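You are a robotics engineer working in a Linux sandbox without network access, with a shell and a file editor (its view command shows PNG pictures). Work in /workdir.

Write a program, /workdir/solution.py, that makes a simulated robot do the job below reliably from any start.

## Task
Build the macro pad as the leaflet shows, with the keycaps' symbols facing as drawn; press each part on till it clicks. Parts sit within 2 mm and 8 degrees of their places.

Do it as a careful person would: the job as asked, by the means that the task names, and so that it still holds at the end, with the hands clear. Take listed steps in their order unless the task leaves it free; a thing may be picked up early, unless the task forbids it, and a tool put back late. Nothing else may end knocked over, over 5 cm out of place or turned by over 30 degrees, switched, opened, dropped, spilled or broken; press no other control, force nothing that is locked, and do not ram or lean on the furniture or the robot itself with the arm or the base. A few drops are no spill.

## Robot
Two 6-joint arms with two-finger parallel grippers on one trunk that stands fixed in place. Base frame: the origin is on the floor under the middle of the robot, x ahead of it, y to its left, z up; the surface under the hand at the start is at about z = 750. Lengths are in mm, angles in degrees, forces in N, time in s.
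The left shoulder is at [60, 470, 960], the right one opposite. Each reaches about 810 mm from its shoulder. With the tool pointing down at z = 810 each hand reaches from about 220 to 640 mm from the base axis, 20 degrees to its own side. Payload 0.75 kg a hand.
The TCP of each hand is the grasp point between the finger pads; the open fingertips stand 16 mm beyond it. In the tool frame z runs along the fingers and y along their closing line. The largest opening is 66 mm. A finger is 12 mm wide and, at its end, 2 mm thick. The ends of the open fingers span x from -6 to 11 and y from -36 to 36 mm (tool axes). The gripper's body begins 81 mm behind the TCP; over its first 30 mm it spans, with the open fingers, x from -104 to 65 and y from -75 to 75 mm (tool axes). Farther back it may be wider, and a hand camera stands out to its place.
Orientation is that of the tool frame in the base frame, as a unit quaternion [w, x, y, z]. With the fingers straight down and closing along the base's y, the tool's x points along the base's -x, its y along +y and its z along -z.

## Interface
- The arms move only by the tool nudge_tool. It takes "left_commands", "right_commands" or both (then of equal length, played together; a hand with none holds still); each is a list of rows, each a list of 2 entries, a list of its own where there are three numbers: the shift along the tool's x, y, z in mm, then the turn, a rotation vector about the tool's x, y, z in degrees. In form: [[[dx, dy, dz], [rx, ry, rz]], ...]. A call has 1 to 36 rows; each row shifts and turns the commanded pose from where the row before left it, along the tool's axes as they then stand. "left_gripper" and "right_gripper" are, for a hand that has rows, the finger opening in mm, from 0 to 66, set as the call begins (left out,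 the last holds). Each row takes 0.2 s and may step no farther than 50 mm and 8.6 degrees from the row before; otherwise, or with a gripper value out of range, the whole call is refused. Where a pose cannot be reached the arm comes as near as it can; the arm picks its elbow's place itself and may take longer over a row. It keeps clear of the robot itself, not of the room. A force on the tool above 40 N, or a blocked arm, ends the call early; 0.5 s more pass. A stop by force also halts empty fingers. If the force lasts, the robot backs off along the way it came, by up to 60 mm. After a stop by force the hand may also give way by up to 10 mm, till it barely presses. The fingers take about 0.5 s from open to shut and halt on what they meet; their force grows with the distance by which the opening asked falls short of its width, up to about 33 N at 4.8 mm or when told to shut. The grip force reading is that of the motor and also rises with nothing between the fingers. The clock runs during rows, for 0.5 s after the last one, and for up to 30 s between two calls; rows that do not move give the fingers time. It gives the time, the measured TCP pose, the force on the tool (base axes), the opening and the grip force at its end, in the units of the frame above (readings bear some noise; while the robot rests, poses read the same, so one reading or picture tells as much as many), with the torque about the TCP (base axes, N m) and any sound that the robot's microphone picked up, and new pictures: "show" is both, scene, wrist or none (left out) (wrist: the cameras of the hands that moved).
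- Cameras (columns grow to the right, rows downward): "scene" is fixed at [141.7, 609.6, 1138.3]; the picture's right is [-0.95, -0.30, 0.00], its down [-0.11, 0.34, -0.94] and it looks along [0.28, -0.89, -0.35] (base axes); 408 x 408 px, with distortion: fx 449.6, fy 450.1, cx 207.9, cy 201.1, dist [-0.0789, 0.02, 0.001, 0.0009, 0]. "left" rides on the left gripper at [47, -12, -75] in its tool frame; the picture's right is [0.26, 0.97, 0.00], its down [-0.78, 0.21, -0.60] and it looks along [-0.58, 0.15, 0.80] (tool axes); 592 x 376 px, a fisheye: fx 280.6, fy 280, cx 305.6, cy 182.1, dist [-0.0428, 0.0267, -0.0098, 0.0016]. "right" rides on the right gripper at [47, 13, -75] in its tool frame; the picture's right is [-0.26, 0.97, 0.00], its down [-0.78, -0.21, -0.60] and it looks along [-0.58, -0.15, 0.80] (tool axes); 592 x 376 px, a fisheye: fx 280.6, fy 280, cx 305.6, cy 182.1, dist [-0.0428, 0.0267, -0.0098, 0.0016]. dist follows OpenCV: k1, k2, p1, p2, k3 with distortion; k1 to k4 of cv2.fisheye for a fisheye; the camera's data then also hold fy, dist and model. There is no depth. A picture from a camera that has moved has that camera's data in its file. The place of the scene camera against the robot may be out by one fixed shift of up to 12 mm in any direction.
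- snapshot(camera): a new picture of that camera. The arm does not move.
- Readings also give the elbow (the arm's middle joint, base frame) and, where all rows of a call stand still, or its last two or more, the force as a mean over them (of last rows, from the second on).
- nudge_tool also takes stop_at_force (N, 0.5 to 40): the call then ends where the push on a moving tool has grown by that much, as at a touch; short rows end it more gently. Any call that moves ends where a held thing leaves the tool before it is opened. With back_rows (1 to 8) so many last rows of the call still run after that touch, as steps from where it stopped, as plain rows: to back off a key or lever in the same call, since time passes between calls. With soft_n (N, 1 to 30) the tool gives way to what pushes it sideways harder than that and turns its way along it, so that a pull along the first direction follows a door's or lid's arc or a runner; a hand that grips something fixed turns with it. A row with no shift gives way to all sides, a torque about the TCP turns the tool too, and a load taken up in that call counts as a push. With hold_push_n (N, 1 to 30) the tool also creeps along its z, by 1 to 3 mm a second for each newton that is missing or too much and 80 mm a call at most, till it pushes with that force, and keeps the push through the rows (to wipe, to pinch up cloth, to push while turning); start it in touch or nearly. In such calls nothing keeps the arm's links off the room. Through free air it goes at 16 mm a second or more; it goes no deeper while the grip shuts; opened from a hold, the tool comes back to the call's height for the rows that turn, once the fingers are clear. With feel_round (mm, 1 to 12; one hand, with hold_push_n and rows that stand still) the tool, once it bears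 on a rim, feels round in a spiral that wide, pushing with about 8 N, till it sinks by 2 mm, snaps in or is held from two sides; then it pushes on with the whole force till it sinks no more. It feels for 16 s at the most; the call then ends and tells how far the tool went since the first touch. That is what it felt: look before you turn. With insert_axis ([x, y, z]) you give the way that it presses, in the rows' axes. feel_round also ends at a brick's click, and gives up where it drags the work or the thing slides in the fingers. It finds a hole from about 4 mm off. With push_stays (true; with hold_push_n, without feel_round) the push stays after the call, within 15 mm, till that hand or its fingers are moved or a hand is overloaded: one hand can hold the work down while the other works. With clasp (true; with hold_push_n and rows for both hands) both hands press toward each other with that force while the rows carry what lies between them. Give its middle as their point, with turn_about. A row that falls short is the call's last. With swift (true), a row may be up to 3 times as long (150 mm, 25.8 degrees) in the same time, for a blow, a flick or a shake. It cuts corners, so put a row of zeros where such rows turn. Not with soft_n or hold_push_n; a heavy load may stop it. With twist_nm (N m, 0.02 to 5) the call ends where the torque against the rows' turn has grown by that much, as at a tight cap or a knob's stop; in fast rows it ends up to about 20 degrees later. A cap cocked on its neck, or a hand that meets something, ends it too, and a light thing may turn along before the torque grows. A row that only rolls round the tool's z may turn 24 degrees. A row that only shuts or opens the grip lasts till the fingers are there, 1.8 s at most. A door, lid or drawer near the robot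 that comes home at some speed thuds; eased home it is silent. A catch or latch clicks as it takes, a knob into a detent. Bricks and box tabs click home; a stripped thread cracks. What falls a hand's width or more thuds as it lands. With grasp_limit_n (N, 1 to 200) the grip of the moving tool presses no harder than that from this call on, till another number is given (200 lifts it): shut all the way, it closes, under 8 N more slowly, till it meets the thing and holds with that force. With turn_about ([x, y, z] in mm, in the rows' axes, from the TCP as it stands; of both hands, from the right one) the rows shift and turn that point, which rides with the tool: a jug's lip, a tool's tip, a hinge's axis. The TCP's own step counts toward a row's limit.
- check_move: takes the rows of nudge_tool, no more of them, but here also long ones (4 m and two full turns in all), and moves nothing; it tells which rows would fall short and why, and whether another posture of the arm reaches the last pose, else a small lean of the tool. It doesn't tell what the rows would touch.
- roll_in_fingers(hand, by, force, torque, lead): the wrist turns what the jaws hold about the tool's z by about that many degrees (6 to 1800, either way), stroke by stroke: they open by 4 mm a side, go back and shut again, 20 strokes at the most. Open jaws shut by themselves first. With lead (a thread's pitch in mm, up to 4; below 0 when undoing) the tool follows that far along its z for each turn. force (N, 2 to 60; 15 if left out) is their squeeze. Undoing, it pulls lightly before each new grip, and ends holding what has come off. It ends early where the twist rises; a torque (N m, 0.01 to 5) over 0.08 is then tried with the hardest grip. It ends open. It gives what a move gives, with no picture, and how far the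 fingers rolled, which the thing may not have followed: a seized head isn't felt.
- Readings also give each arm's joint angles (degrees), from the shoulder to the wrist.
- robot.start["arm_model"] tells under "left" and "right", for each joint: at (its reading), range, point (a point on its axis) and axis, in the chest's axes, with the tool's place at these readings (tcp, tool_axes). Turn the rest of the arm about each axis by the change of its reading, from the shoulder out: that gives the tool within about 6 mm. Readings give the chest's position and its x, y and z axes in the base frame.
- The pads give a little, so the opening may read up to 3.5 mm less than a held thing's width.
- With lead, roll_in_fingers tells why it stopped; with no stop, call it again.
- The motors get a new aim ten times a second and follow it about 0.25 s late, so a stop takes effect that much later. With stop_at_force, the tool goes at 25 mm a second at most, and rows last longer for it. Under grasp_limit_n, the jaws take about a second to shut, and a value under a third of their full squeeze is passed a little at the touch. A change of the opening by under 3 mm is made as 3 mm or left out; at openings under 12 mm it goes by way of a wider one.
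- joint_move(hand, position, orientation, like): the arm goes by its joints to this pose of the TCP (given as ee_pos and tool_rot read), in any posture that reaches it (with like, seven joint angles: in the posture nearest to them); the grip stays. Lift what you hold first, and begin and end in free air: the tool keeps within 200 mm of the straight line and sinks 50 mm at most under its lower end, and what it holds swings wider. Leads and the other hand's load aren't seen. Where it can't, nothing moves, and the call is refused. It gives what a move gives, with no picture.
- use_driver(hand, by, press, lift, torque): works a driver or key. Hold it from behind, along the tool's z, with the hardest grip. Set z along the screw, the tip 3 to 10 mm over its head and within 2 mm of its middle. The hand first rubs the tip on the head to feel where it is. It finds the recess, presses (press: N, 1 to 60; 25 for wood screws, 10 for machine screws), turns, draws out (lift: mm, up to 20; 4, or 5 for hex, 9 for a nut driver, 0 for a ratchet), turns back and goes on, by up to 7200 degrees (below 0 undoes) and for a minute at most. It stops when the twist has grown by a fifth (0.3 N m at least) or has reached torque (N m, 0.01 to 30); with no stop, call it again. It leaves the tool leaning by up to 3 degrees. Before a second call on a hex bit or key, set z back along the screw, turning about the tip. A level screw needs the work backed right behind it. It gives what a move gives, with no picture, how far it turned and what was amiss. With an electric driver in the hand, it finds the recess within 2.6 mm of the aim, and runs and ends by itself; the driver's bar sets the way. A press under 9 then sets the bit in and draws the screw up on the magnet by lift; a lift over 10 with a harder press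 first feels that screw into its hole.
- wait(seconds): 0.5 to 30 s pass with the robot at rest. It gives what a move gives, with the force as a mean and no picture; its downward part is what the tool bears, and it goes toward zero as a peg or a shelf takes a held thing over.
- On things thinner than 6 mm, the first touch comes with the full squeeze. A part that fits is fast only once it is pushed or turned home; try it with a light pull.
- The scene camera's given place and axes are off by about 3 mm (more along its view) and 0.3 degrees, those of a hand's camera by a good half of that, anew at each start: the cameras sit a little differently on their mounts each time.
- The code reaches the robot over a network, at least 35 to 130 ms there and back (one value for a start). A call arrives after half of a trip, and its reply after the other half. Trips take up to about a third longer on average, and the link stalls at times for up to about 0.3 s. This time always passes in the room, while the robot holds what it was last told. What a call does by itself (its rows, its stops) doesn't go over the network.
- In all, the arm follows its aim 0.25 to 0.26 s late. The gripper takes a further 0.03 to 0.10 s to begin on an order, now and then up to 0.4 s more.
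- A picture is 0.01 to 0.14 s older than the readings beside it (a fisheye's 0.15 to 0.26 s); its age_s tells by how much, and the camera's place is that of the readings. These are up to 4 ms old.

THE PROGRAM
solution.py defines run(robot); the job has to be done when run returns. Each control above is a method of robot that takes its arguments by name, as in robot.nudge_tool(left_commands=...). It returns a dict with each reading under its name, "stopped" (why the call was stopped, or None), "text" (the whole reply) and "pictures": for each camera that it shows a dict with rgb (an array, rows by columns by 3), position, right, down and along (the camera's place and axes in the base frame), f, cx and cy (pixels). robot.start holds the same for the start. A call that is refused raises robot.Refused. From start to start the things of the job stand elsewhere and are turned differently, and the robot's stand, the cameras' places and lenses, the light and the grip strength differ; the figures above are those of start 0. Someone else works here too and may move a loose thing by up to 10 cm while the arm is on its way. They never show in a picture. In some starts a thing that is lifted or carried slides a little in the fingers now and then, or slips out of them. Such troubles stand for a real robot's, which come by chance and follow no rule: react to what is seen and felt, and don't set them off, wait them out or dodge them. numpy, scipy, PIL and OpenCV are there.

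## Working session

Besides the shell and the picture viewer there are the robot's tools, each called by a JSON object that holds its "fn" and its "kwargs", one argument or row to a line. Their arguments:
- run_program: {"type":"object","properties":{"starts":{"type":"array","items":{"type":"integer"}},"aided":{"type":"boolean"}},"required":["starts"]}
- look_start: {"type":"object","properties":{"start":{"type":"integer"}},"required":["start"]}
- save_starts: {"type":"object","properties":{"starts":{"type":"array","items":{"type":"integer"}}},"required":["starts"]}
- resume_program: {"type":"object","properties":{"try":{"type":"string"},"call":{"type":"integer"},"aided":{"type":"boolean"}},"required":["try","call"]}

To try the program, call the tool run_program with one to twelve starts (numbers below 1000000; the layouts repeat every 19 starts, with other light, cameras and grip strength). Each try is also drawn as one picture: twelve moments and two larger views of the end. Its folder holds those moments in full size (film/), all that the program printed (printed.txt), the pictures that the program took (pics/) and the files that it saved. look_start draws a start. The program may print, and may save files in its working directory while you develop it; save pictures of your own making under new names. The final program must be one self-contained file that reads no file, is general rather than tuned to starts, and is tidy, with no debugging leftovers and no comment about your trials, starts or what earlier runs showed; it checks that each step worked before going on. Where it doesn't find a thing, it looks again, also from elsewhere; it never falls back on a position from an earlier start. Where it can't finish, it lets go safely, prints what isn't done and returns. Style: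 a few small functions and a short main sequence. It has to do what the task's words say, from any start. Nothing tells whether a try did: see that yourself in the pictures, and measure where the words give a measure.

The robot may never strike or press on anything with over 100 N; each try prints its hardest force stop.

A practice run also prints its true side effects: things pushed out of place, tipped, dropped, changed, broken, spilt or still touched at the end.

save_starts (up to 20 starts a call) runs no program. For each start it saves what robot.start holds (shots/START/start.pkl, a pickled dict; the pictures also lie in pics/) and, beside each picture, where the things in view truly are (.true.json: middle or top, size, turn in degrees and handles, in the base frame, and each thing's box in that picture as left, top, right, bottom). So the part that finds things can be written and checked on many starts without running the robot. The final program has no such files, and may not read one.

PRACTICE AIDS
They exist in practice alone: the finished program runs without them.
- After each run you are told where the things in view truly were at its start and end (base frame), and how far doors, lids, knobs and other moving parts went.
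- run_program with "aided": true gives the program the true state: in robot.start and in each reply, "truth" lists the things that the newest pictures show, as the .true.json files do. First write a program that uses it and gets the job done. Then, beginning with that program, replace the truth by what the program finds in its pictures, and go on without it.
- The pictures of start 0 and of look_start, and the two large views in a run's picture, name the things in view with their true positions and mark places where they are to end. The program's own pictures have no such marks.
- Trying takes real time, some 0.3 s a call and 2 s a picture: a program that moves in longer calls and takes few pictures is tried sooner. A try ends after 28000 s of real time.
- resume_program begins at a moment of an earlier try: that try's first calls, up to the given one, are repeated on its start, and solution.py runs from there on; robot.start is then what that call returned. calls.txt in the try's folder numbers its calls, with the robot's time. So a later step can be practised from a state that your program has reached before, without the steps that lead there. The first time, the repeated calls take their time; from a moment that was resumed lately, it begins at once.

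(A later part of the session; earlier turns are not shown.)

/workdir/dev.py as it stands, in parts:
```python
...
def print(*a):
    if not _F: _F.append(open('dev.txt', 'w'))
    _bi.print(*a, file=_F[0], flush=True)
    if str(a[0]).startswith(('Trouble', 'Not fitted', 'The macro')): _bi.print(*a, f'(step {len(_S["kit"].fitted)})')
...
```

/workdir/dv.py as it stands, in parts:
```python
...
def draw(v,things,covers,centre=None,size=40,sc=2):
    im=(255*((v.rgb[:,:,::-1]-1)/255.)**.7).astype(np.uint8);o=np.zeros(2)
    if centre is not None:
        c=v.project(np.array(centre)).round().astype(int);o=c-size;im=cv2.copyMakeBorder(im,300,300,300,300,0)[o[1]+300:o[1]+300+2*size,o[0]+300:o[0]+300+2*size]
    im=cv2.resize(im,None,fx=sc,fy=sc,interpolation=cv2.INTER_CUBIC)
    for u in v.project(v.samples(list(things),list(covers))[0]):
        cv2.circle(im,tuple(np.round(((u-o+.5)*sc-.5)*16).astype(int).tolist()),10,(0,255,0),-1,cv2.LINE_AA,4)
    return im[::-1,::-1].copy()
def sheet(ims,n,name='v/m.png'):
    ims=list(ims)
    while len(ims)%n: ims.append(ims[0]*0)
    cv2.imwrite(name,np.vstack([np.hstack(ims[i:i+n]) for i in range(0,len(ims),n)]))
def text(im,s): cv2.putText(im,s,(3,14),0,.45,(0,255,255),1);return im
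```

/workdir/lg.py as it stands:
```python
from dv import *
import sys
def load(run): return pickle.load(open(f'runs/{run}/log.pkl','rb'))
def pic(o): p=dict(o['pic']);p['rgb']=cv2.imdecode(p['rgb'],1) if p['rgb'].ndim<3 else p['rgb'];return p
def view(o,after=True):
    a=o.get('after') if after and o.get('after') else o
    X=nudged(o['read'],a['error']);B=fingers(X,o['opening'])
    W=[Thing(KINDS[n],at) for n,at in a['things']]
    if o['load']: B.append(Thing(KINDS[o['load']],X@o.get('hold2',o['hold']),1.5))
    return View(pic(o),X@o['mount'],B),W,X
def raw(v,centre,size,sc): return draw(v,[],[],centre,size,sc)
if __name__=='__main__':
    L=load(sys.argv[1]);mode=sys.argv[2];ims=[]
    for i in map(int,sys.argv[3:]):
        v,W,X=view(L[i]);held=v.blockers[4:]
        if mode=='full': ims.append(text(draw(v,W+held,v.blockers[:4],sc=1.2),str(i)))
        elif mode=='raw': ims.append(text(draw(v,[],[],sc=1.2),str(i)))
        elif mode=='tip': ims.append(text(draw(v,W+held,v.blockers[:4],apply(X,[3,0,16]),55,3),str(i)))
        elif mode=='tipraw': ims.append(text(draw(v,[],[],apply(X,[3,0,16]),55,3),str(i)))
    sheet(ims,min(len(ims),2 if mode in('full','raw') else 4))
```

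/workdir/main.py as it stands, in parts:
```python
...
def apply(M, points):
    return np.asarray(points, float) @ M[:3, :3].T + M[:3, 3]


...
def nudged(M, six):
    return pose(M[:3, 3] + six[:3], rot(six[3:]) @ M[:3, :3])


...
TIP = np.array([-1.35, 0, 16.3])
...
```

```bash
cd /workdir && for f in runs/02[4-7]_*/dev.txt; do grep -H -B4 "Trouble.*left the tool" $f | grep -v "TEXT stopped" | cut -c6-200; echo; done | grep -v '^$' | head -90
```

```text
027_start19/dev.txt-  sight#48 c248 left [0.87] board True seen 9 missing before 5 [ 2.3 -2.1 -0.8 -1.9  2.1  3.8]
027_start19/dev.txt-  sight#49 c250 left [0.94] board True seen 4 missing before 1 [ 2.  -1.9 -0.6 -1.4  2.1  3.8]
027_start19/dev.txt-  sight#50 c252 left [0.85] board True seen 0 missing before 1 [ 1.3 -0.1  0.  -1.4  3.   3.3]
027_start19/dev.txt-  sight#51 c254 left [0.87] board True seen 4 missing before 1 [ 0.8 -2.8 -1.5 -1.5  2.8  2.8]
027_start19/dev.txt:Trouble: a move was stopped (stopped in row 4 (left hand): the held thing left the tool; the commanded pose is now the measured one)
027_start22/dev.txt-  look#105 c601 t=770 [0.71, 0.86] err [-5.  -4.4  0.4  0.6  0.8 -6.3] switch [376.  124.4 761.4] 0.2 tip [-0.7 -5.4 12.1]
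027_start22/dev.txt-     settle 2 [-0.24 -0.22  0.02] lag [ 0.   0.2 -7.5]
027_start22/dev.txt-  look#106 c604 t=773 [0.7, 0.86] err [-5.1 -4.4  0.3  0.2  0.8 -6.3] switch [376.  124.4 761.4] 0.7 tip [ 0.1 -4.2 11.3]
027_start22/dev.txt-  GRIP left 12.8 32.0 moved [ 0.1 -0.1 -0.2] (11.5, 4.5, 'fast') tip [ 0.01 -4.2  11.34] key switch [376.0, 126.0, 768.0] yaw -90.0 tilt 0
027_start22/dev.txt:Trouble: a move was stopped (stopped in row 10 (left hand): the held thing left the tool; the commanded pose is now the measured one)
027_start25/dev.txt-  look#176 c886 t=1236 [0.91, 0.89] err [-0.9 -0.7 -3.2  0.  -2.8 -1.3] switch [411.7   2.4 758.5] -0.3 tip [ 2.6 -4.9 33.3]
027_start25/dev.txt-     settle 12 [ 0.29 -0.6   0.44] lag [ 1.1  0.6 -3.8]
027_start25/dev.txt-  look#177 c899 t=1248 [0.85, 0.85] err [-1.1 -0.5 -2.6  0.3 -2.9 -1.6] switch [411.7   2.4 758.5] -0.4 tip [-0.5 -3.7 11.6]
027_start25/dev.txt-  GRIP left 12.8 28.3 moved [ 0.3 -0.1  0.2] (11.5, 4.5, 'fast') tip [-0.04 -3.67 11.61] key switch [411.0, 1.0, 768.0] yaw -90.0 tilt 0
027_start25/dev.txt:Trouble: a move was stopped (stopped in row 5 (left hand): the held thing left the tool; the commanded pose is now the measured one)
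027_start25/dev.txt-  look#292 c1322 t=1856 [0.7, 0.64] err [-0.1 -1.3 -0.6  0.8 -0.1 -1.2] yellow keycap [ 302.3 -268.   756.4] -0.6 tip [-0.9  0.4  0.8]
027_start25/dev.txt-     settle 2 [0.28 0.79 0.38] lag [3.7 2.9 4.6]
027_start25/dev.txt-  look#293 c1325 t=1859 [0.69, 0.63] err [-0.2 -1.2 -0.4  0.6 -0.1 -1.2] yellow keycap [ 302.1 -267.8  756.4] -0.9 tip [0.1 0.7 2. ]
027_start25/dev.txt-  GRIP right 16.3 29.0 moved [0.1 1.6 0.7] (2, 1.5, 'fast') tip [0.   0.67 2.02] yellow keycap [304.0, -269.0, 764.0] yaw -90.0 tilt 0
027_start25/dev.txt:Trouble: a move was stopped (stopped in row 9 (right hand): the held thing left the tool; the commanded pose is now the measured one)
027_start27/dev.txt-     settle 14 [ 0.33 -0.5  -0.08] lag [1.8 2.3 5. ]
027_start27/dev.txt-  look#214 c976 t=1302 [0.69, 0.88] err [-0.1  6.4  2.4  1.3  2.1 -1.9] yellow keycap [ 323.9 -194.4  758.1] -1.3 tip [-0.4  3.3  2.7]
027_start27/dev.txt-     settle 17 [-0.27  0.06  0.18] lag [-3.  -2.7 -1.3]
027_start27/dev.txt-  GRIP right 16.4 33.1 moved [-0.3 -0.6 -0.3] (2, 3, 'fast') tip [-0.06  2.94  1.81] yellow keycap [327.0, -200.0, 764.0] yaw -90.0 tilt 0
027_start27/dev.txt:Trouble: a move was stopped (stopped in row 8 (right hand): the held thing left the tool; the commanded pose is now the measured one)
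027_start32/dev.txt-     settle 14 [0.01 0.42 0.42] lag [0.1 1.7 3.3]
027_start32/dev.txt-  look#98 c331 t=580 [0.75, 0.77] err [-0.5  0.8  3.  -0.4 -0.   0.7] switch [510.2 201.6 760. ] 1.3 tip [-0.3 -3.4 10.3]
027_start32/dev.txt-     settle 8 [ 0.02  0.1  -0.8 ] lag [3.7 2.3 3.5]
027_start32/dev.txt-  look#99 c340 t=588 [0.78, 0.88] err [-0.4  0.7  2.6 -0.4  0.1  0.6] switch [510.2 201.6 760. ] 0.7 tip [ 0.3 -3.1 12.1]
027_start32/dev.txt:Trouble: a move was stopped (stopped in row 2 (left hand): the held thing left the tool; the commanded pose is now the measured one)
027_start35/dev.txt-  look#99 c520 t=681 [0.87, 0.77] err [ 3.1  1.7 -0.4 -2.5  2.   4.8] switch [361.2 193.7 756. ] 0.6 tip [ 0.1 -4.3 10.2]
027_start35/dev.txt-     settle 18 [-0.19  0.96 -0.13] lag [1.4 0.1 2.3]
027_start35/dev.txt-  look#100 c539 t=696 [0.89, 0.85] err [ 2.5  1.8 -0.4 -2.8  1.9  4.7] switch [361.2 193.8 756. ] 0.5 tip [-0.2 -5.5 11.7]
027_start35/dev.txt-  GRIP left 12.8 28.6 moved [0.1 0.6 0.7] (11.5, 4.5, 'fast') tip [ 0.12 -5.49 11.73] key switch [363.0, 195.0, 769.0] yaw -90.0 tilt 0
027_start35/dev.txt:Trouble: a move was stopped (stopped in row 5 (left hand): the held thing left the tool; the commanded pose is now the measured one)
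```

```bash
cd /workdir && ls runs/027_start27 runs/027_start27/film | head -40; head -c 1500 runs/027_start27/calls.txt; ls runs/027_start27/pics | wc -l
```

```text
runs/027_start27:
calls.txt
dev.txt
film
film.png
log.pkl
pics
printed.txt
solution.py

runs/027_start27/film:
00_0s.png
01_53s.png
02_100s.png
03_203s.png
04_327s.png
05_500s.png
06_688s.png
07_848s.png
08_1045s.png
09_1430s.png
10_1761s.png
11_2153s.png
1 3.8 s nudge_tool
2 7.5 s nudge_tool
3 8.2 s nudge_tool
4 10.8 s nudge_tool
5 13.4 s nudge_tool
6 14.1 s nudge_tool
7 16.7 s nudge_tool
8 19.5 s nudge_tool
9 20.2 s nudge_tool
10 23.4 s nudge_tool
11 24.1 s nudge_tool
12 26.4 s nudge_tool
13 27.2 s nudge_tool
14 30.1 s nudge_tool
15 33.3 s nudge_tool
16 34.0 s nudge_tool
17 36.8 s nudge_tool
18 37.5 s nudge_tool
19 40.0 s nudge_tool
20 40.7 s nudge_tool
21 44.1 s nudge_tool
22 46.1 s nudge_tool
23 46.8 s nudge_tool
24 49.2 s nudge_tool
25 49.9 s nudge_tool
26 52.9 s nudge_tool
27 53.6 s nudge_tool
28 56.6 s nudge_tool
29 57.3 s nudge_tool
30 59.8 s nudge_tool
31 60.6 s nudge_tool
32 63.7 s nudge_tool
33 66.1 s nudge_tool
34 66.8 s nudge_tool
35 69.3 s nudge_tool
36 70.0 s nudge_tool
37 73.2 s nudge_tool
38 74.0 s nudge_tool
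39 78.3 s nudge_tool
40 81.8 s nudge_tool
41 82.6 s nudge_tool
42 84.5 s nudge_tool
43 85.2 s nudge_tool
44 86.5 s nudge_tool
45 87.4 s nudge_tool
46 88.2 s nudge_tool
47 88.9 s nudge_tool
48 89.7 s nudge_tool
49 90.4 s nudge_tool
50 91.9 s nudge_tool
51 94.0 s nudge_tool
52 95.1 s nudge_tool
53 97.1 s nudge_tool
54 97.8 s nudge_tool
55 99.5 s nudge_tool
56 100.3 s nudge_tool
57 101.4 s nudge_tool
58 102.1 s nudge_tool
59 102.9 s nudge_tool
60 103.6 s nudge_tool
61 104.4 s nudge_tool
62 105.1 s nudge_tool
63 105.8 s nudge_tool
64 106.6 s nudge_tool
65 107.3 s nudge_tool
66 108.1 s nudge_tool
67 108.8 s nudge_tool
68 113.8 s nudge_tool
69 116.1 s nudge_tool
70 118.1 s nudge_tool
71 119.2 s nudge_tool
72 12716
```

```bash
cd /workdir && cat > t26.py <<'E'
from lg import *
ims=[]
for run,idx in [('027_start27',[213,214]),('027_start25',[292,293])]:
    L=load(run)
    for i in idx:
        v,W,X=view(L[i])
        ims.append(text(draw(v,W,v.blockers[:4],apply(X,[3,0,16]),70,3),str(i)))
sheet(ims,4)
E
python t26.py; sed -n 378,392p runs/027_start27/dev.txt | cut -c1-220;  sed -n 498,512p runs/027_start25/dev.txt | cut -c1-220
```

```text
SURVEY [('pad', 386, -26, -5), ('board', 373, -34, -1), ('blue ke', 325, -146, 1), ('orange ', 444, -148, -1), ('purple ', 384, -196, 0), ('red key', 383, -245, 0), ('yellow ', 325, -195, 1), ('white k', 384, -147, -1), 
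===== 11 yellow keycap [ 6. 14.] c941 [(480, 'right')]
  look#210 c943 t=1274 [0.76, 0.81] err [ 0.   4.   1.  -0.1  3.  -1.2] yellow keycap [ 324.7 -194.8  758.1] -0.2 tip [ 0.1  8.3 73. ]
  look#211 c945 t=1277 [0.73, 0.89] err [ 0.1  5.7  2.9  0.4  2.7 -1.4] yellow keycap [ 324.5 -194.8  758.1] 0.1 tip [ 2.3  6.1 21.1]
     settle 4 [-0.33  0.23 -0.51] lag [-2.3 -2.6 -3.2]
  look#212 c950 t=1282 [0.69, 0.81] err [ 0.5  6.3  2.4  1.4  2.3 -1.7] yellow keycap [ 324.2 -194.7  758.1] -1.0 tip [1.  3.7 2.1]
     settle 10 [-0.17  0.59  0.64] lag [-4.1 -0.7  0.2]
  look#213 c961 t=1290 [0.74, 0.81] err [ 0.4  6.5  1.8  1.5  2.1 -1.8] yellow keycap [ 324.1 -194.5  758.1] -1.1 tip [-0.1  2.7  0.9]
     settle 14 [ 0.33 -0.5  -0.08] lag [1.8 2.3 5. ]
  look#214 c976 t=1302 [0.69, 0.88] err [-0.1  6.4  2.4  1.3  2.1 -1.9] yellow keycap [ 323.9 -194.4  758.1] -1.3 tip [-0.4  3.3  2.7]
     settle 17 [-0.27  0.06  0.18] lag [-3.  -2.7 -1.3]
  GRIP right 16.4 33.1 moved [-0.3 -0.6 -0.3] (2, 3, 'fast') tip [-0.06  2.94  1.81] yellow keycap [327.0, -200.0, 764.0] yaw -90.0 tilt 0
Trouble: a move was stopped (stopped in row 8 (right hand): the held thing left the tool; the commanded pose is now the measured one)
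  GRIP right 0.0 22.9 moved [0. 0. 0.] (2, 3, 'fast') tip [-0.06  2.94  1.81] green keycap [392.0, -35.0, 787.0] yaw -93.0 tilt 0
  sight#222 c1019 left [] board True seen 0 missing before 7 [ 1.5  4.5  2.7 -1.2 -1.5 -0.1]
  sight#286 c1276 right [0.9] board True seen 3 missing before 0 [ 1.4  0.2  1.6  0.5  0.1 -2.2]
  sight#287 c1278 right [0.81] board True seen 4 missing before 0 [ 0.6 -4.   1.8  0.6  0.1 -2.2]
  sight#288 c1280 right [0.8] board True seen 5 missing before 0 [-1.4 -1.2  1.6  0.4 -0.1 -2.2]
SURVEY [('pad', 369, -99, 1), ('board', 351, -106, 0), ('yellow ', 303, -268, 1), ('blue ke', 303, -219, 0), ('orange ', 423, -221, -1), ('purple ', 362, -269, 1), ('red key', 362, -318, 0), ('teal ke', 422, -270, 1)] fl
===== 10 yellow keycap [ 6. 14.] c1280 [(422, 'right')]
  look#289 c1282 t=1822 [0.83, 0.97] err [ 1.8  0.3  1.6  0.   0.3 -0.8] yellow keycap [ 302.6 -268.4  756.4] 0.0 tip [ 1.2  2.4 75.3]
  look#290 c1284 t=1825 [0.72, 0.7] err [ 1.  -1.1  1.4 -0.   0.5 -0.8] yellow keycap [ 302.4 -268.2  756.4] 0.4 tip [ 2.8  1.2 18.1]
     settle 14 [ 0.18  0.44 -0.59] lag [-0.4  1.  -5.5]
  look#291 c1299 t=1838 [0.71, 0.67] err [-0.2 -1.3 -1.   0.5  0.  -1.2] yellow keycap [ 302.5 -268.1  756.4] -0.3 tip [-1.3  0.9  0.3]
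     settle 22 [1.27 1.05 1.74] lag [3.8 2.3 5.3]
  look#292 c1322 t=1856 [0.7, 0.64] err [-0.1 -1.3 -0.6  0.8 -0.1 -1.2] yellow keycap [ 302.3 -268.   756.4] -0.6 tip [-0.9  0.4  0.8]
     settle 2 [0.28 0.79 0.38] lag [3.7 2.9 4.6]
  look#293 c1325 t=1859 [0.69, 0.63] err [-0.2 -1.2 -0.4  0.6 -0.1 -1.2] yellow keycap [ 302.1 -267.8  756.4] -0.9 tip [0.1 0.7 2. ]
  GRIP right 16.3 29.0 moved [0.1 1.6 0.7] (2, 1.5, 'fast') tip [0.   0.67 2.02] yellow keycap [304.0, -269.0, 764.0] yaw -90.0 tilt 0
Trouble: a move was stopped (stopped in row 9 (right hand): the held thing left the tool; the commanded pose is now the measured one)
```

View /workdir/v/m.png

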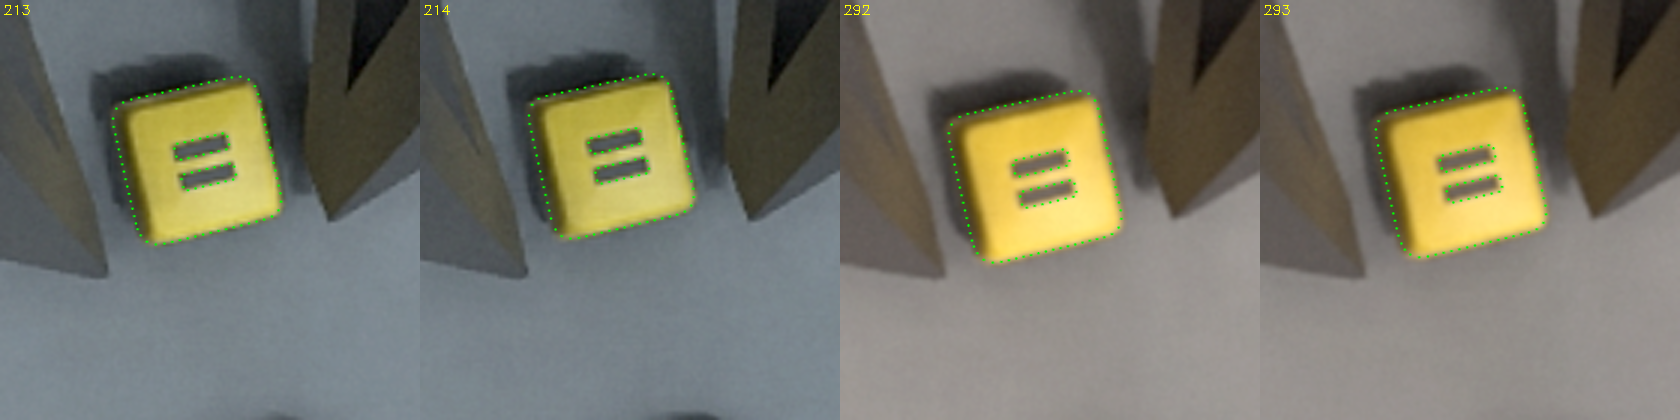

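```bash
cd /workdir && cat > t27.py <<'E'
import pickle,sys,glob,numpy as np
for f in sorted(glob.glob(f'runs/{sys.argv[1]}/log.pkl')):
    L=pickle.load(open(f,'rb'));seen=[]
    for i,o in enumerate(L):
        for t in o['truth'] or []:
            if t['tilt']>8 and t['centre'][2]<775 and not any(s['name']==t['name'] and np.linalg.norm(np.subtract(s['centre'],t['centre']))<8 for s in seen):
                seen.append(t);print(f[5:-8],i,o['fitted'],t)
E
python t27.py '027_*' | cut -c1-200; cat runs/027_start25/printed.txt | tail -20 | cut -c1-250
```

```text
027_start19 52 3 {'name': 'key switch', 'centre': [521.0, 19.0, 757.0], 'size': [16.0, 16.0, 18.0], 'yaw': -129.0, 'tilt': 105, 'foot_top_z': [748.0, 767.0]}
027_start22 86 3 {'name': 'key switch', 'centre': [428.0, 38.0, 769.0], 'size': [16.0, 16.0, 18.0], 'yaw': 88.0, 'tilt': 118, 'foot_top_z': [758.0, 781.0]}
027_start25 121 2 {'name': 'key switch', 'centre': [414.0, 104.0, 769.0], 'size': [16.0, 16.0, 18.0], 'yaw': 90.0, 'tilt': 105, 'foot_top_z': [760.0, 779.0]}
027_start27 215 11 {'name': 'yellow keycap', 'centre': [528.0, -157.0, 756.0], 'size': [18.0, 18.0, 12.0], 'yaw': 137.0, 'tilt': 180, 'foot_top_z': [750.0, 761.0]}
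027_start35 101 8 {'name': 'key switch', 'centre': [363.0, 200.0, 770.0], 'size': [16.0, 16.0, 18.0], 'yaw': -69.0, 'tilt': 73, 'foot_top_z': [760.0, 780.0]}
Trouble: the display did not click (step 0)
Trouble: the display did not click (step 0)
Trouble: the display did not click (step 0)
Trouble: the switch did not click (step 2)
Trouble: the switch did not click (step 2)
Trouble: a move was stopped (stopped in row 5 (left hand): the held thing left the tool; the commanded pose is now the measured one) (step 7)
Trouble: the switch was not found (step 9)
Trouble: the switch was not found (step 9)
Trouble: the switch was not found (step 9)
Trouble: a move was stopped (stopped in row 1 (right hand): the force on the tool passed its limit at 42 N (the readings are from after the stop); the commanded pose is now the measured one) (step 10)
Trouble: a move was stopped (stopped in row 1 (right hand): the force on the tool passed its limit at 42 N (the readings are from after the stop); the commanded pose is now the measured one) (step 10)
Trouble: a move was stopped (stopped in row 9 (right hand): the held thing left the tool; the commanded pose is now the measured one) (step 10)
Trouble: a rail of the board was missed (step 10)
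Trouble: a rail of the board was missed (step 10)
Trouble: a rail of the board was missed (step 10)
Not fitted: yellow keycap, orange keycap, red keycap, purple keycap, blue keycap, teal keycap. (step 10)
```

View /workdir/runs/027_start25/film.png

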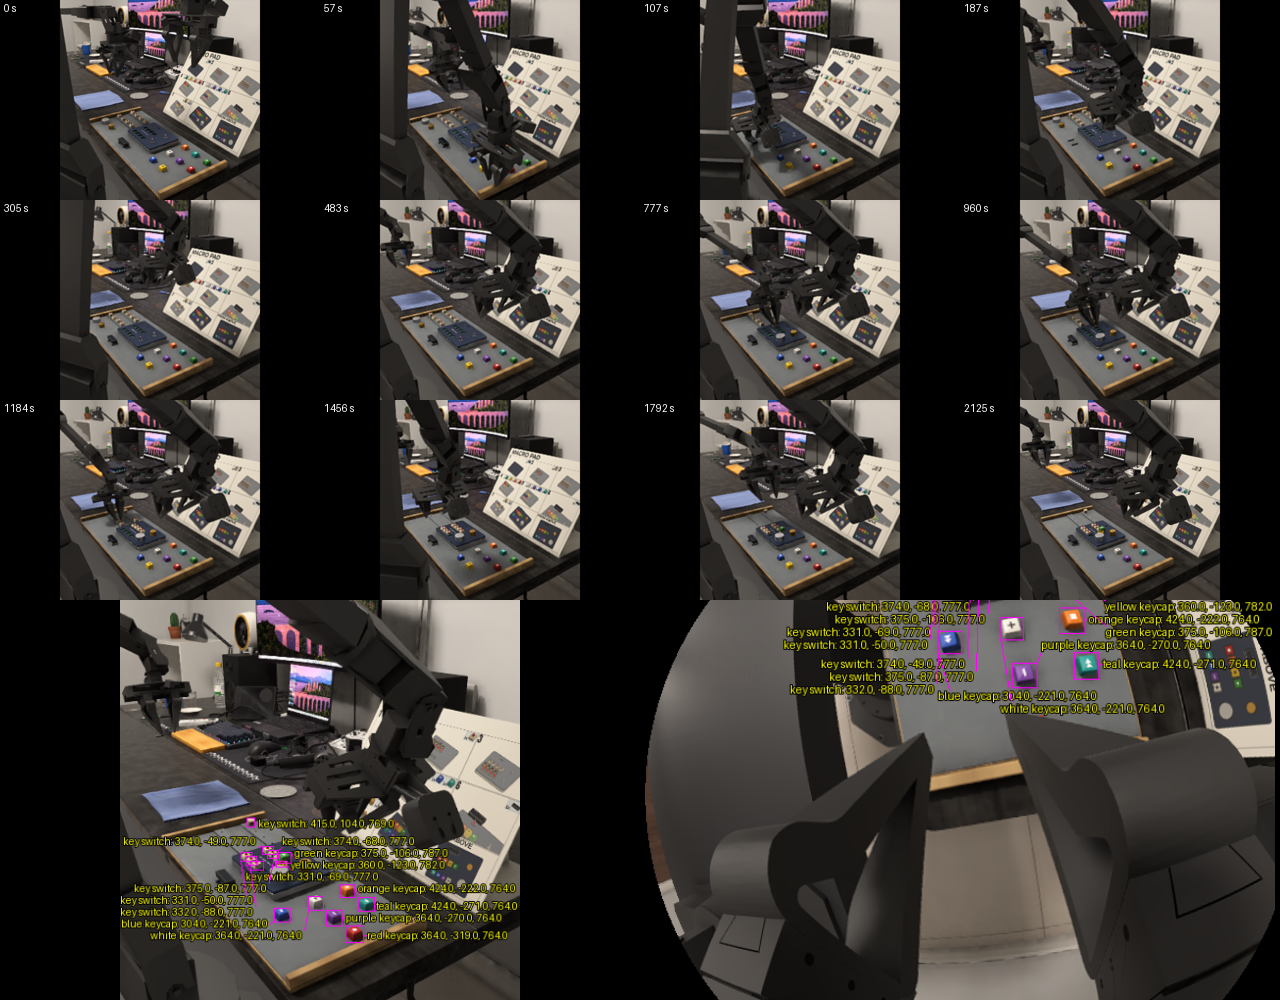

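```bash
cd /workdir && sed -n 990,1000p runs/027_start27/calls.txt; echo; sed -n 1324,1331p runs/027_start25/calls.txt; echo; sed -n 603,609p runs/027_start22/calls.txt; echo; sed -n 898,904p runs/027_start25/calls.txt; echo; sed -n 538,544p runs/027_start35/calls.txt; grep -n -A3 "left the tool" runs/027_start{19,22,25,27,32,35}/dev.txt | grep -v "TEXT stopped" | cut -c1-200
```

```text
990 1312.1 s nudge_tool
991 1312.8 s nudge_tool
992 1313.5 s nudge_tool
993 1314.3 s nudge_tool
994 1315.6 s nudge_tool
995 1318.0 s nudge_tool
996 1320.5 s nudge_tool
997 1321.7 s nudge_tool
998 1322.8 s nudge_tool
999 1325.2 s nudge_tool
1000 1325.9 s nudge_tool

1324 1857.9 s nudge_tool
1325 1858.7 s nudge_tool
1326 1860.3 s nudge_tool
1327 1862.7 s nudge_tool
1328 1865.4 s nudge_tool
1329 1867.9 s nudge_tool
1330 1870.1 s nudge_tool
1331 1871.3 s nudge_tool

603 771.9 s nudge_tool
604 772.7 s nudge_tool
605 774.2 s nudge_tool
606 776.4 s nudge_tool
607 779.5 s nudge_tool
608 782.1 s nudge_tool
609 784.1 s nudge_tool

898 1246.7 s nudge_tool
899 1247.5 s nudge_tool
900 1249.0 s nudge_tool
901 1251.0 s nudge_tool
902 1252.2 s nudge_tool
903 1253.4 s nudge_tool
904 1255.2 s nudge_tool

538 695.7 s nudge_tool
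539 696.5 s nudge_tool
540 698.0 s nudge_tool
541 699.8 s nudge_tool
542 701.0 s nudge_tool
543 702.2 s nudge_tool
544 703.8 s nudge_tool
runs/027_start19/dev.txt:109:Trouble: a move was stopped (stopped in row 4 (left hand): the held thing left the tool; the commanded pose is now the measured one)
runs/027_start19/dev.txt-110-  GRIP left 0.0 21.5 moved [-0.1  0.  -0.1] (10.5, 3, 'slow') tip [-0.04 -5.18 11.66] key switch [435.0, 21.0, 768.0] yaw -90.0 tilt 0
runs/027_start19/dev.txt-111-  sight#53 c262 right [] board True seen 6 missing before 16 [ 1.  -2.9  1.1  1.4  0.2 -2.1]
runs/027_start19/dev.txt-112-  sight#54 c264 right [0.93] board True seen 5 missing before 10 [-0.2 -2.5  0.3  1.1 -0.2 -2.2]
--
runs/027_start22/dev.txt:215:Trouble: a move was stopped (stopped in row 10 (left hand): the held thing left the tool; the commanded pose is now the measured one)
runs/027_start22/dev.txt-216-SKIP
runs/027_start22/dev.txt-217-PUT BACK
runs/027_start22/dev.txt-218-     settle 3 [ 1.14  0.56 -0.31] lag [-0.8  4.8 -7.8]
--
runs/027_start25/dev.txt:352:Trouble: a move was stopped (stopped in row 5 (left hand): the held thing left the tool; the commanded pose is now the measured one)
runs/027_start25/dev.txt-353-  GRIP left 0.0 22.3 moved [-0.1  0.1 -0.1] (11.5, 4.5, 'fast') tip [-0.04 -3.67 11.61] key switch [411.0, 2.0, 768.0] yaw -87.0 tilt 0
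runs/027_start25/dev.txt-354-  sight#179 c909 right [] board True seen 6 missing before 11 [ 2.3 -0.4  2.1  0.4  0.4 -1.1]
runs/027_start25/dev.txt-355-  sight#180 c911 right [0.87] board True seen 5 missing before 5 [ 0.  -0.1  1.6  0.4  0.  -1.2]
--
runs/027_start25/dev.txt:512:Trouble: a move was stopped (stopped in row 9 (right hand): the held thing left the tool; the commanded pose is now the measured one)
runs/027_start25/dev.txt-513-PUT BACK
runs/027_start25/dev.txt-514-     settle 3 [-0.21  0.09 -0.75] lag [-3.5 -5.4 -5.3]
--
runs/027_start27/dev.txt:390:Trouble: a move was stopped (stopped in row 8 (right hand): the held thing left the tool; the commanded pose is now the measured one)
runs/027_start27/dev.txt-391-  GRIP right 0.0 22.9 moved [0. 0. 0.] (2, 3, 'fast') tip [-0.06  2.94  1.81] green keycap [392.0, -35.0, 787.0] yaw -93.0 tilt 0
runs/027_start27/dev.txt-392-  sight#222 c1019 left [] board True seen 0 missing before 7 [ 1.5  4.5  2.7 -1.2 -1.5 -0.1]
runs/027_start27/dev.txt-393-  sight#223 c1021 left [0.88] board True seen 0 missing before 7 [ 4.6  3.8  2.5  0.  -1.9 -0.5]
--
runs/027_start32/dev.txt:124:Trouble: a move was stopped (stopped in row 2 (left hand): the held thing left the tool; the commanded pose is now the measured one)
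runs/027_start32/dev.txt-125-  sight#101 c350 right [] board False seen 0 missing before 17 [-2.8  0.2 -1.7 -1.2 -0.6  0.3]
runs/027_start32/dev.txt-126-  sight#102 c352 right [1.0] board False seen 0 missing before 17 [-3.  -1.6 -1.7 -1.6 -0.9  0.5]
runs/027_start32/dev.txt-127-  sight#103 c354 right [1.0] board True seen 7 missing before 17 [-2.6  0.2 -1.7 -1.8 -0.9  0.3]
--
runs/027_start35/dev.txt:220:Trouble: a move was stopped (stopped in row 5 (left hand): the held thing left the tool; the commanded pose is now the measured one)
runs/027_start35/dev.txt-221-  GRIP left 0.0 22.4 moved [0.1 0.  0. ] (11.5, 4.5, 'fast') tip [ 0.12 -5.49 11.73] key switch [363.0, 200.0, 770.0] yaw -69.0 tilt 73
runs/027_start35/dev.txt-222-  sight#103 c553 right [] board True seen 7 missing before 11 [ 7.2 -2.8 -1.5  0.6  0.7  1. ]
runs/027_start35/dev.txt-223-  sight#104 c555 right [0.93] board True seen 6 missing before 6 [10.3 -3.8 -1.   0.5  0.5  0.8]
```

```bash
cd /workdir && cat > t28.py <<'E'
from lg import *
H={'switch':9,'display':8.5,'small knob':8,'large knob':8}
for f in sorted(glob.glob(f'runs/{sys.argv[1]}/log.pkl')):
    L=pickle.load(open(f,'rb'));out=[];prev=None
    for i,o in enumerate(L):
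        if not o['load'] or 'after' not in o or 'hold2' not in o:
            prev=None if not o['load'] else prev;continue
        X=nudged(o['read'],o['after']['error']);pad=o['after']['things'][0][1]
        tip=apply(X,TIP);P=X@o['hold2']
        T=[t for t in o['truth'] or [] if o['load'].split()[0] in t['name'] and t['centre'][2]>778]
        if not T: continue
        t=max(T,key=lambda t:t['centre'][2])
        z=tip[2]-pad[2,3]+775.8-(t['centre'][2]-H.get(o['load'],5.85))
        if prev!=(o['load'],o['fitted']): out.append(f"| {o['load'][:3]}")
        prev=(o['load'],o['fitted']);out.append(f"{z:.0f}"+(f"/t{t['tilt']}" if t['tilt']>7 else ''))
    print(f[5:-8],' '.join(out))
E
python t28.py '027_*'
```

```text
027_start19 | swi 12 12 12 | swi 12/t9 13/t9 12/t9 | swi 11/t12 12/t12 12/t12 | swi 10 10 11 | swi 11/t15 12/t16 12/t15 | swi 10/t14 11/t14 11/t14 | swi 13/t20 13/t20 12/t20 12/t21 12/t20 | swi 12/t15 12/t15 12/t14 11/t14 | gre 1 1 1 | yel 1 1 1 | ora 2 1 1 | red 2 2 2 2 | pur 2 2 3
027_start20 | swi 12/t10 12/t9 13/t9 12/t9 12 | swi 12 12 12 | swi 13/t11 13/t11 12/t11 | swi 11 11/t8 12/t8 | swi 12 12/t9 11/t8 | swi 12/t9 12/t10 11/t10 | swi 13/t16 13/t17 12/t17 | swi 11/t14 11/t13 11/t13 | gre -1 -1 -1 | yel 8 8 7 8 7 | ora 1 1 1 1 | whi 2 1 1 | pur 2 1 1
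027_start22 | swi 9 9 9 9 9 | swi 9 9 10 10 | swi 8 10 10 | swi 12/t11 12/t13 13/t13 | swi 13/t15 13/t15 12 13 12 | swi 10 9 9 9 | swi 12/t13 13/t13 12/t32 | swi 12 12/t10 12/t10 11/t32 | swi 12/t16 13/t16 13/t16 13/t32 | yel 1 1 0 | ora 2 1 2 1 | red 1 1 1 | pur 1 1 1 | blu 1 1 1 | tea -2 -1 -1 | tea -6/t17 -5/t16 -6/t16 -6/t16 -6/t17
027_start25 | swi 11/t8 11/t8 11 | swi 9 9 9 9 9 | swi 12 12 12 12 | swi 12/t15 12/t15 12/t14 | swi 11/t10 12/t10 11/t10 | swi 12/t12 12/t13 12/t13 | swi 11/t8 11/t9 11/t9 11/t9 | swi 13/t20 12/t21 13/t21 | swi 12/t16 11/t16 11/t16 | gre 2 2 2
027_start26 | swi 10 10 11 | swi 10 11 10 | swi 12 12 11 | swi 10 9 10 | swi 12/t10 11/t10 12/t11 | swi 12 12/t8 12/t8 | swi 11/t10 12/t10 11/t11 | swi 11/t10 11/t10 11/t10 | gre 2 1 1 | yel 1 0 1 | ora 2 1 1 | red 5 4 4 | whi 1 1 1 | pur 3 2 3
027_start27 | swi 11 11 11 | swi 13 12 12 | swi 11 10 10 | swi 13/t15 13/t14 13/t11 | swi 13/t18 12/t19 13/t21 13/t23 13/t23 | swi 13 12/t8 13/t8 | swi 13/t15 12/t14 12/t14 | swi 13/t13 13/t13 13/t13 | gre 2 2 2 | ora 3 4 3 | red 2 1 1 1 | whi 3 3 2 | pur 2 3 2 | blu 1 1 1 1
027_start32 | swi 11 11 12 | swi 11 11 11 | swi 11 11 11 | swi 10 10 11 | swi 10 9 10 10 | swi 12/t11 12/t12 12/t13 | swi 12/t10 11/t11 11/t11 | gre 1 | gre 3 | gre 1 0 1 | ora -1 -0 -1 -1 | whi 3 2 3 | pur 1 2 1 | blu 1 1 1 | tea 2 1 1 1
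027_start35 | swi 12 12 12 | swi 11 10 11 | swi 11 11 11 | swi 10 10 10 | swi 10 10 10 | swi 13/t13 13/t14 13/t14 | swi 13 12 12 | gre 3 2 2 | yel 2 2 2 | yel 3 2 2 | ora 2 3 2 2 | ora 2 2 1 | red 1 1 1 | pur 2 3 2
```

```bash
cd /workdir && grep -A24 "===== 9 yellow" runs/027_start20/dev.txt | cut -c1-200; grep -A22 "===== 11 red" runs/027_start26/dev.txt | cut -c1-200; grep -B12 -A2 "left the tool" runs/027_start32/dev.txt | cut -c1-200
```

```text
===== 9 yellow keycap [ 6. 14.] c492 [(544, 'right')]
  look#76 c494 t=611 [0.6, 0.96] err [ 2.1 -1.8  0.7  2.1  1.8 -4.6] yellow keycap [ 401.9 -189.2  755. ] -0.2 tip [-7.7  7.3 70. ]
  look#77 c496 t=614 [0.55, 0.71] err [ 2.  -2.4 -0.4  2.8  1.1 -4.2] yellow keycap [ 402.  -189.2  755. ] 0.4 tip [-1.1  2.3 19.2]
     settle 12 [-0.17  0.34  0.74] lag [-1.3 -2.2 -1.1]
  look#78 c509 t=626 [0.73, 0.78] err [ 1.9 -1.8 -0.1  2.3  1.1 -4.8] yellow keycap [ 401.8 -189.1  755. ] -0.2 tip [0.4 1.6 1.4]
  GRIP right 16.5 31.9 moved [-0.6  0.3 -0.1] (2, 1.5, 'fast') tip [-0.02  1.59  1.44] yellow keycap [404.0, -191.0, 764.0] yaw -90.0 tilt 0
  look#79 c513 t=633 [0.73, 0.92] err [ 7.2 -5.3  1.8  1.9  2.2 -4.8] pad [470.8 -27.4 772.8] -1.2 tip 
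     hold 0.75 [ 5.1 -2.8 51.2 -1.9 -1.3  1.6] tip [-0.1  1.3  6.1] open 15.1 yellow keycap [477.0, -13.0, 837.0] yaw -89.0 tilt 2
  look#80 c515 t=636 [0.78, 0.92] err [ 7.2 -5.3  1.7  1.7  2.3 -4.8] pad [470.8 -27.4 772.8] -1.2 tip 
     hold 0.83 [ 3.7  1.4 23.4 -7.  -2.4  1.1] tip [-0.3  0.2  6. ] open 15.1 yellow keycap [476.0, -10.0, 809.0] yaw -89.0 tilt 3
     settle 3 [ 0.13  0.19 -1.13] lag [-3.2 -0.6 -7.9]
  look#81 c519 t=640 [0.77, 0.9] err [ 7.1 -5.1  1.6  1.6  2.  -5. ] pad [470.7 -27.4 772.8] -1.2 tip 
     hold 0.83 [ 0.2  0.2  8.4 -5.7 -2.1  1.1] tip [-0.6  0.2  4.4] open 15.1 yellow keycap [473.0, -11.0, 793.0] yaw -89.0 tilt 3
     settle 2 [ 0.09 -0.17 -0.99] lag [-3.  -0.8 -6.7]
  look#82 c522 t=643 [0.77, 0.9] err [ 7.1 -5.3  1.9  1.7  2.1 -5. ] pad [470.7 -27.5 772.8] -1.3 tip 
     hold 0.79 [-0.1 -1.2  5.5 -3.2 -4.4  0.3] tip [-0.4  1.5  6. ] open 15.1 yellow keycap [473.0, -11.0, 791.0] yaw -89.0 tilt 3
     settle 15 [-0.23  0.35  0.13] lag [ 0.2 -0.5 -4.3]
  look#83 c538 t=656 [0.77, 0.92] err [ 7.4 -5.2  1.8  1.7  2.  -5.2] pad [470.7 -27.5 772.8] -1.3 tip 
     hold 0.8 [ 0.4  0.2  3.5 -1.  -4.6 -0.4] tip [0.1 1.2 8.3] open 15.1 yellow keycap [473.0, -10.0, 792.0] yaw -89.0 tilt 2
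     settle 12 [-0.49 -0.02  0.46] lag [0.  0.7 0.9]
   TEXT the right tool went since the first touch: [-0.3, 0.3, -1.8]
   TEXT heard: snap
   TEXT stopped in row 3 (right hand): it sank and bears again, or is held from two sides; the commanded pose is now the measured one
  PUSH c551 yellow keycap feel [ 0.5  1.2 -1.1  0.1 -5.1  0.9] [-2.0, -2.4, 2.1] 15.1 dt 6.2 clicked True
===== 10 orange keycap [ 6. 33.] c553 [(556, 'right')]
===== 11 red keycap [ 6.  52.1] c402 [(546, 'right')]
  look#84 c404 t=573 [0.46, 0.93] err [ 1.5  2.4  5.   1.5 -1.9  1.5] red keycap [ 385.6 -195.5  757.5] 0.5 tip [-0.8 -1.2 71.7]
  look#85 c406 t=576 [0.58, 0.83] err [ 0.4  2.8  1.5  0.9 -2.6  1.3] red keycap [ 385.5 -195.5  757.5] 1.2 tip [-0.1  3.2 18.4]
     settle 4 [ 0.03 -0.72 -0.65] lag [ 0.2 -4.2 -6.4]
  look#86 c411 t=581 [0.54, 0.81] err [ 0.4  2.8  2.5  0.9 -2.6  1.3] red keycap [ 385.1 -195.3  757.5] -0.0 tip [0.5 2.  3.5]
     settle 22 [-0.7  -0.4  -0.97] lag [ -6.7  -8.4 -15.2]
  look#87 c434 t=601 [0.54, 0.71] err [ 0.4  2.8  2.2  0.9 -2.6  1.3] red keycap [ 385.4 -195.1  757.5] -0.3 tip [0.3 1.7 2.7]
  GRIP right 16.6 28.1 moved [-4.6  0.2 -0.6] (2, 1.5, 'slow') tip [-0.08  1.69  2.68] red keycap [383.0, -199.0, 764.0] yaw -88.0 tilt 0
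  look#88 c440 t=613 [0.93, 0.94] err [ 0.9  1.9  4.6  1.6 -2.   1.7] pad [392.6  11.9 775.3] -0.0 tip 
     hold 0.85 [ 1.1 -0.  51.9 -0.8 -0.   0.4] tip [0.2 1.7 6. ] open 16.3 red keycap [399.0, 64.0, 841.0] yaw -88.0 tilt 0
  look#89 c442 t=615 [0.85, 0.89] err [ 1.2  2.2  4.6  1.6 -1.7  1.7] pad [392.6  11.9 775.3] -0.0 tip 
     hold 0.91 [ 3.3  0.6 21.3 -0.7  0.6 -0.1] tip [0.4 1.6 7.4] open 16.3 red keycap [401.0, 65.0, 812.0] yaw -89.0 tilt 1
     settle 4 [-0.4   0.35 -0.54] lag [-3.9 -0.3 -8.1]
  look#90 c447 t=620 [0.87, 0.89] err [ 1.1  2.5  4.5  1.6 -1.8  1.7] pad [392.6  11.8 775.3] 0.0 tip 
     hold 0.94 [-0.1  0.   4.7  0.2  1.1 -0. ] tip [0.7 1.5 8.8] open 16.3 red keycap [398.0, 64.0, 797.0] yaw -89.0 tilt 1
   TEXT the right tool went since the first touch: [-1.3, -1.3, -1.5]
   TEXT heard: snap
   TEXT stopped in row 3 (right hand): it sank and bears again, or is held from two sides; the commanded pose is now the measured one
  PUSH c448 red keycap feel [-2.   0.9 -5.   2.4  0.6 -3.2] [-3.6, -3.5, 1.8] 16.3 dt 10.7 clicked True
===== 12 white keycap [-37.   -5.1] c451 [(476, 'right')]
  look#91 c453 t=639 [0.89, 0.79] err [ 0.9  1.9  4.5  0.6 -1.9  1.2] white keycap [ 385.1 -100.8  757.5] 0.6 tip [-3.   2.4 70.4]
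  look#92 c455 t=642 [0.86, 0.89] err [ 1.2  1.   3.2  0.4 -2.1  1.2] white keycap [ 385.2 -100.7  757.5] 0.1 tip [ 0.3  5.  21.7]
     settle 18 [-0.29  0.18 -0.05] lag [-4.5 -3.  -7.3]
  BOTH [([382.3, -259.8, 786.8], [-1.2, -1.5, -0.6], 11.8), ([415.3, 228.6, 774.8], [-9.5, 8.5, 10.0], 11.8)]
  BOTH [([381.4, -260.1, 786.8], [-3.1, -2.6, -1.0], 27.7), ([415.8, 229.1, 774.9], [-2.3, 1.7, 0.6], 27.7)]
SLID [-70.55  74.4    0.  ]
===== 0 switch [ 6. 33.] c288 [(543, 'left')]
  look#95 c291 t=544 [0.91, 0.98] err [-1.1  0.6  3.2 -0.8 -0.2  0.6] switch [510.2 201.6 760. ] 0.5 tip [-3.2 -5.1 77.6]
  look#96 c293 t=547 [0.81, 0.92] err [-0.6  0.9  3.9 -0.5 -0.2  0.5] switch [510.1 201.6 760. ] 0.8 tip [-1.3 -5.4 29. ]
     settle 22 [0.72 0.06 0.65] lag [4.1 1.4 5.5]
  look#97 c316 t=567 [0.76, 0.7] err [-0.6  0.8  3.6 -0.2 -0.1  0.7] switch [510.1 201.6 760. ] 1.1 tip [-0.4 -3.2 10.8]
     settle 14 [0.01 0.42 0.42] lag [0.1 1.7 3.3]
  look#98 c331 t=580 [0.75, 0.77] err [-0.5  0.8  3.  -0.4 -0.   0.7] switch [510.2 201.6 760. ] 1.3 tip [-0.3 -3.4 10.3]
     settle 8 [ 0.02  0.1  -0.8 ] lag [3.7 2.3 3.5]
  look#99 c340 t=588 [0.78, 0.88] err [-0.4  0.7  2.6 -0.4  0.1  0.6] switch [510.2 201.6 760. ] 0.7 tip [ 0.3 -3.1 12.1]
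Trouble: a move was stopped (stopped in row 2 (left hand): the held thing left the tool; the commanded pose is now the measured one)
  sight#101 c350 right [] board False seen 0 missing before 17 [-2.8  0.2 -1.7 -1.2 -0.6  0.3]
  sight#102 c352 right [1.0] board False seen 0 missing before 17 [-3.  -1.6 -1.7 -1.6 -0.9  0.5]
```

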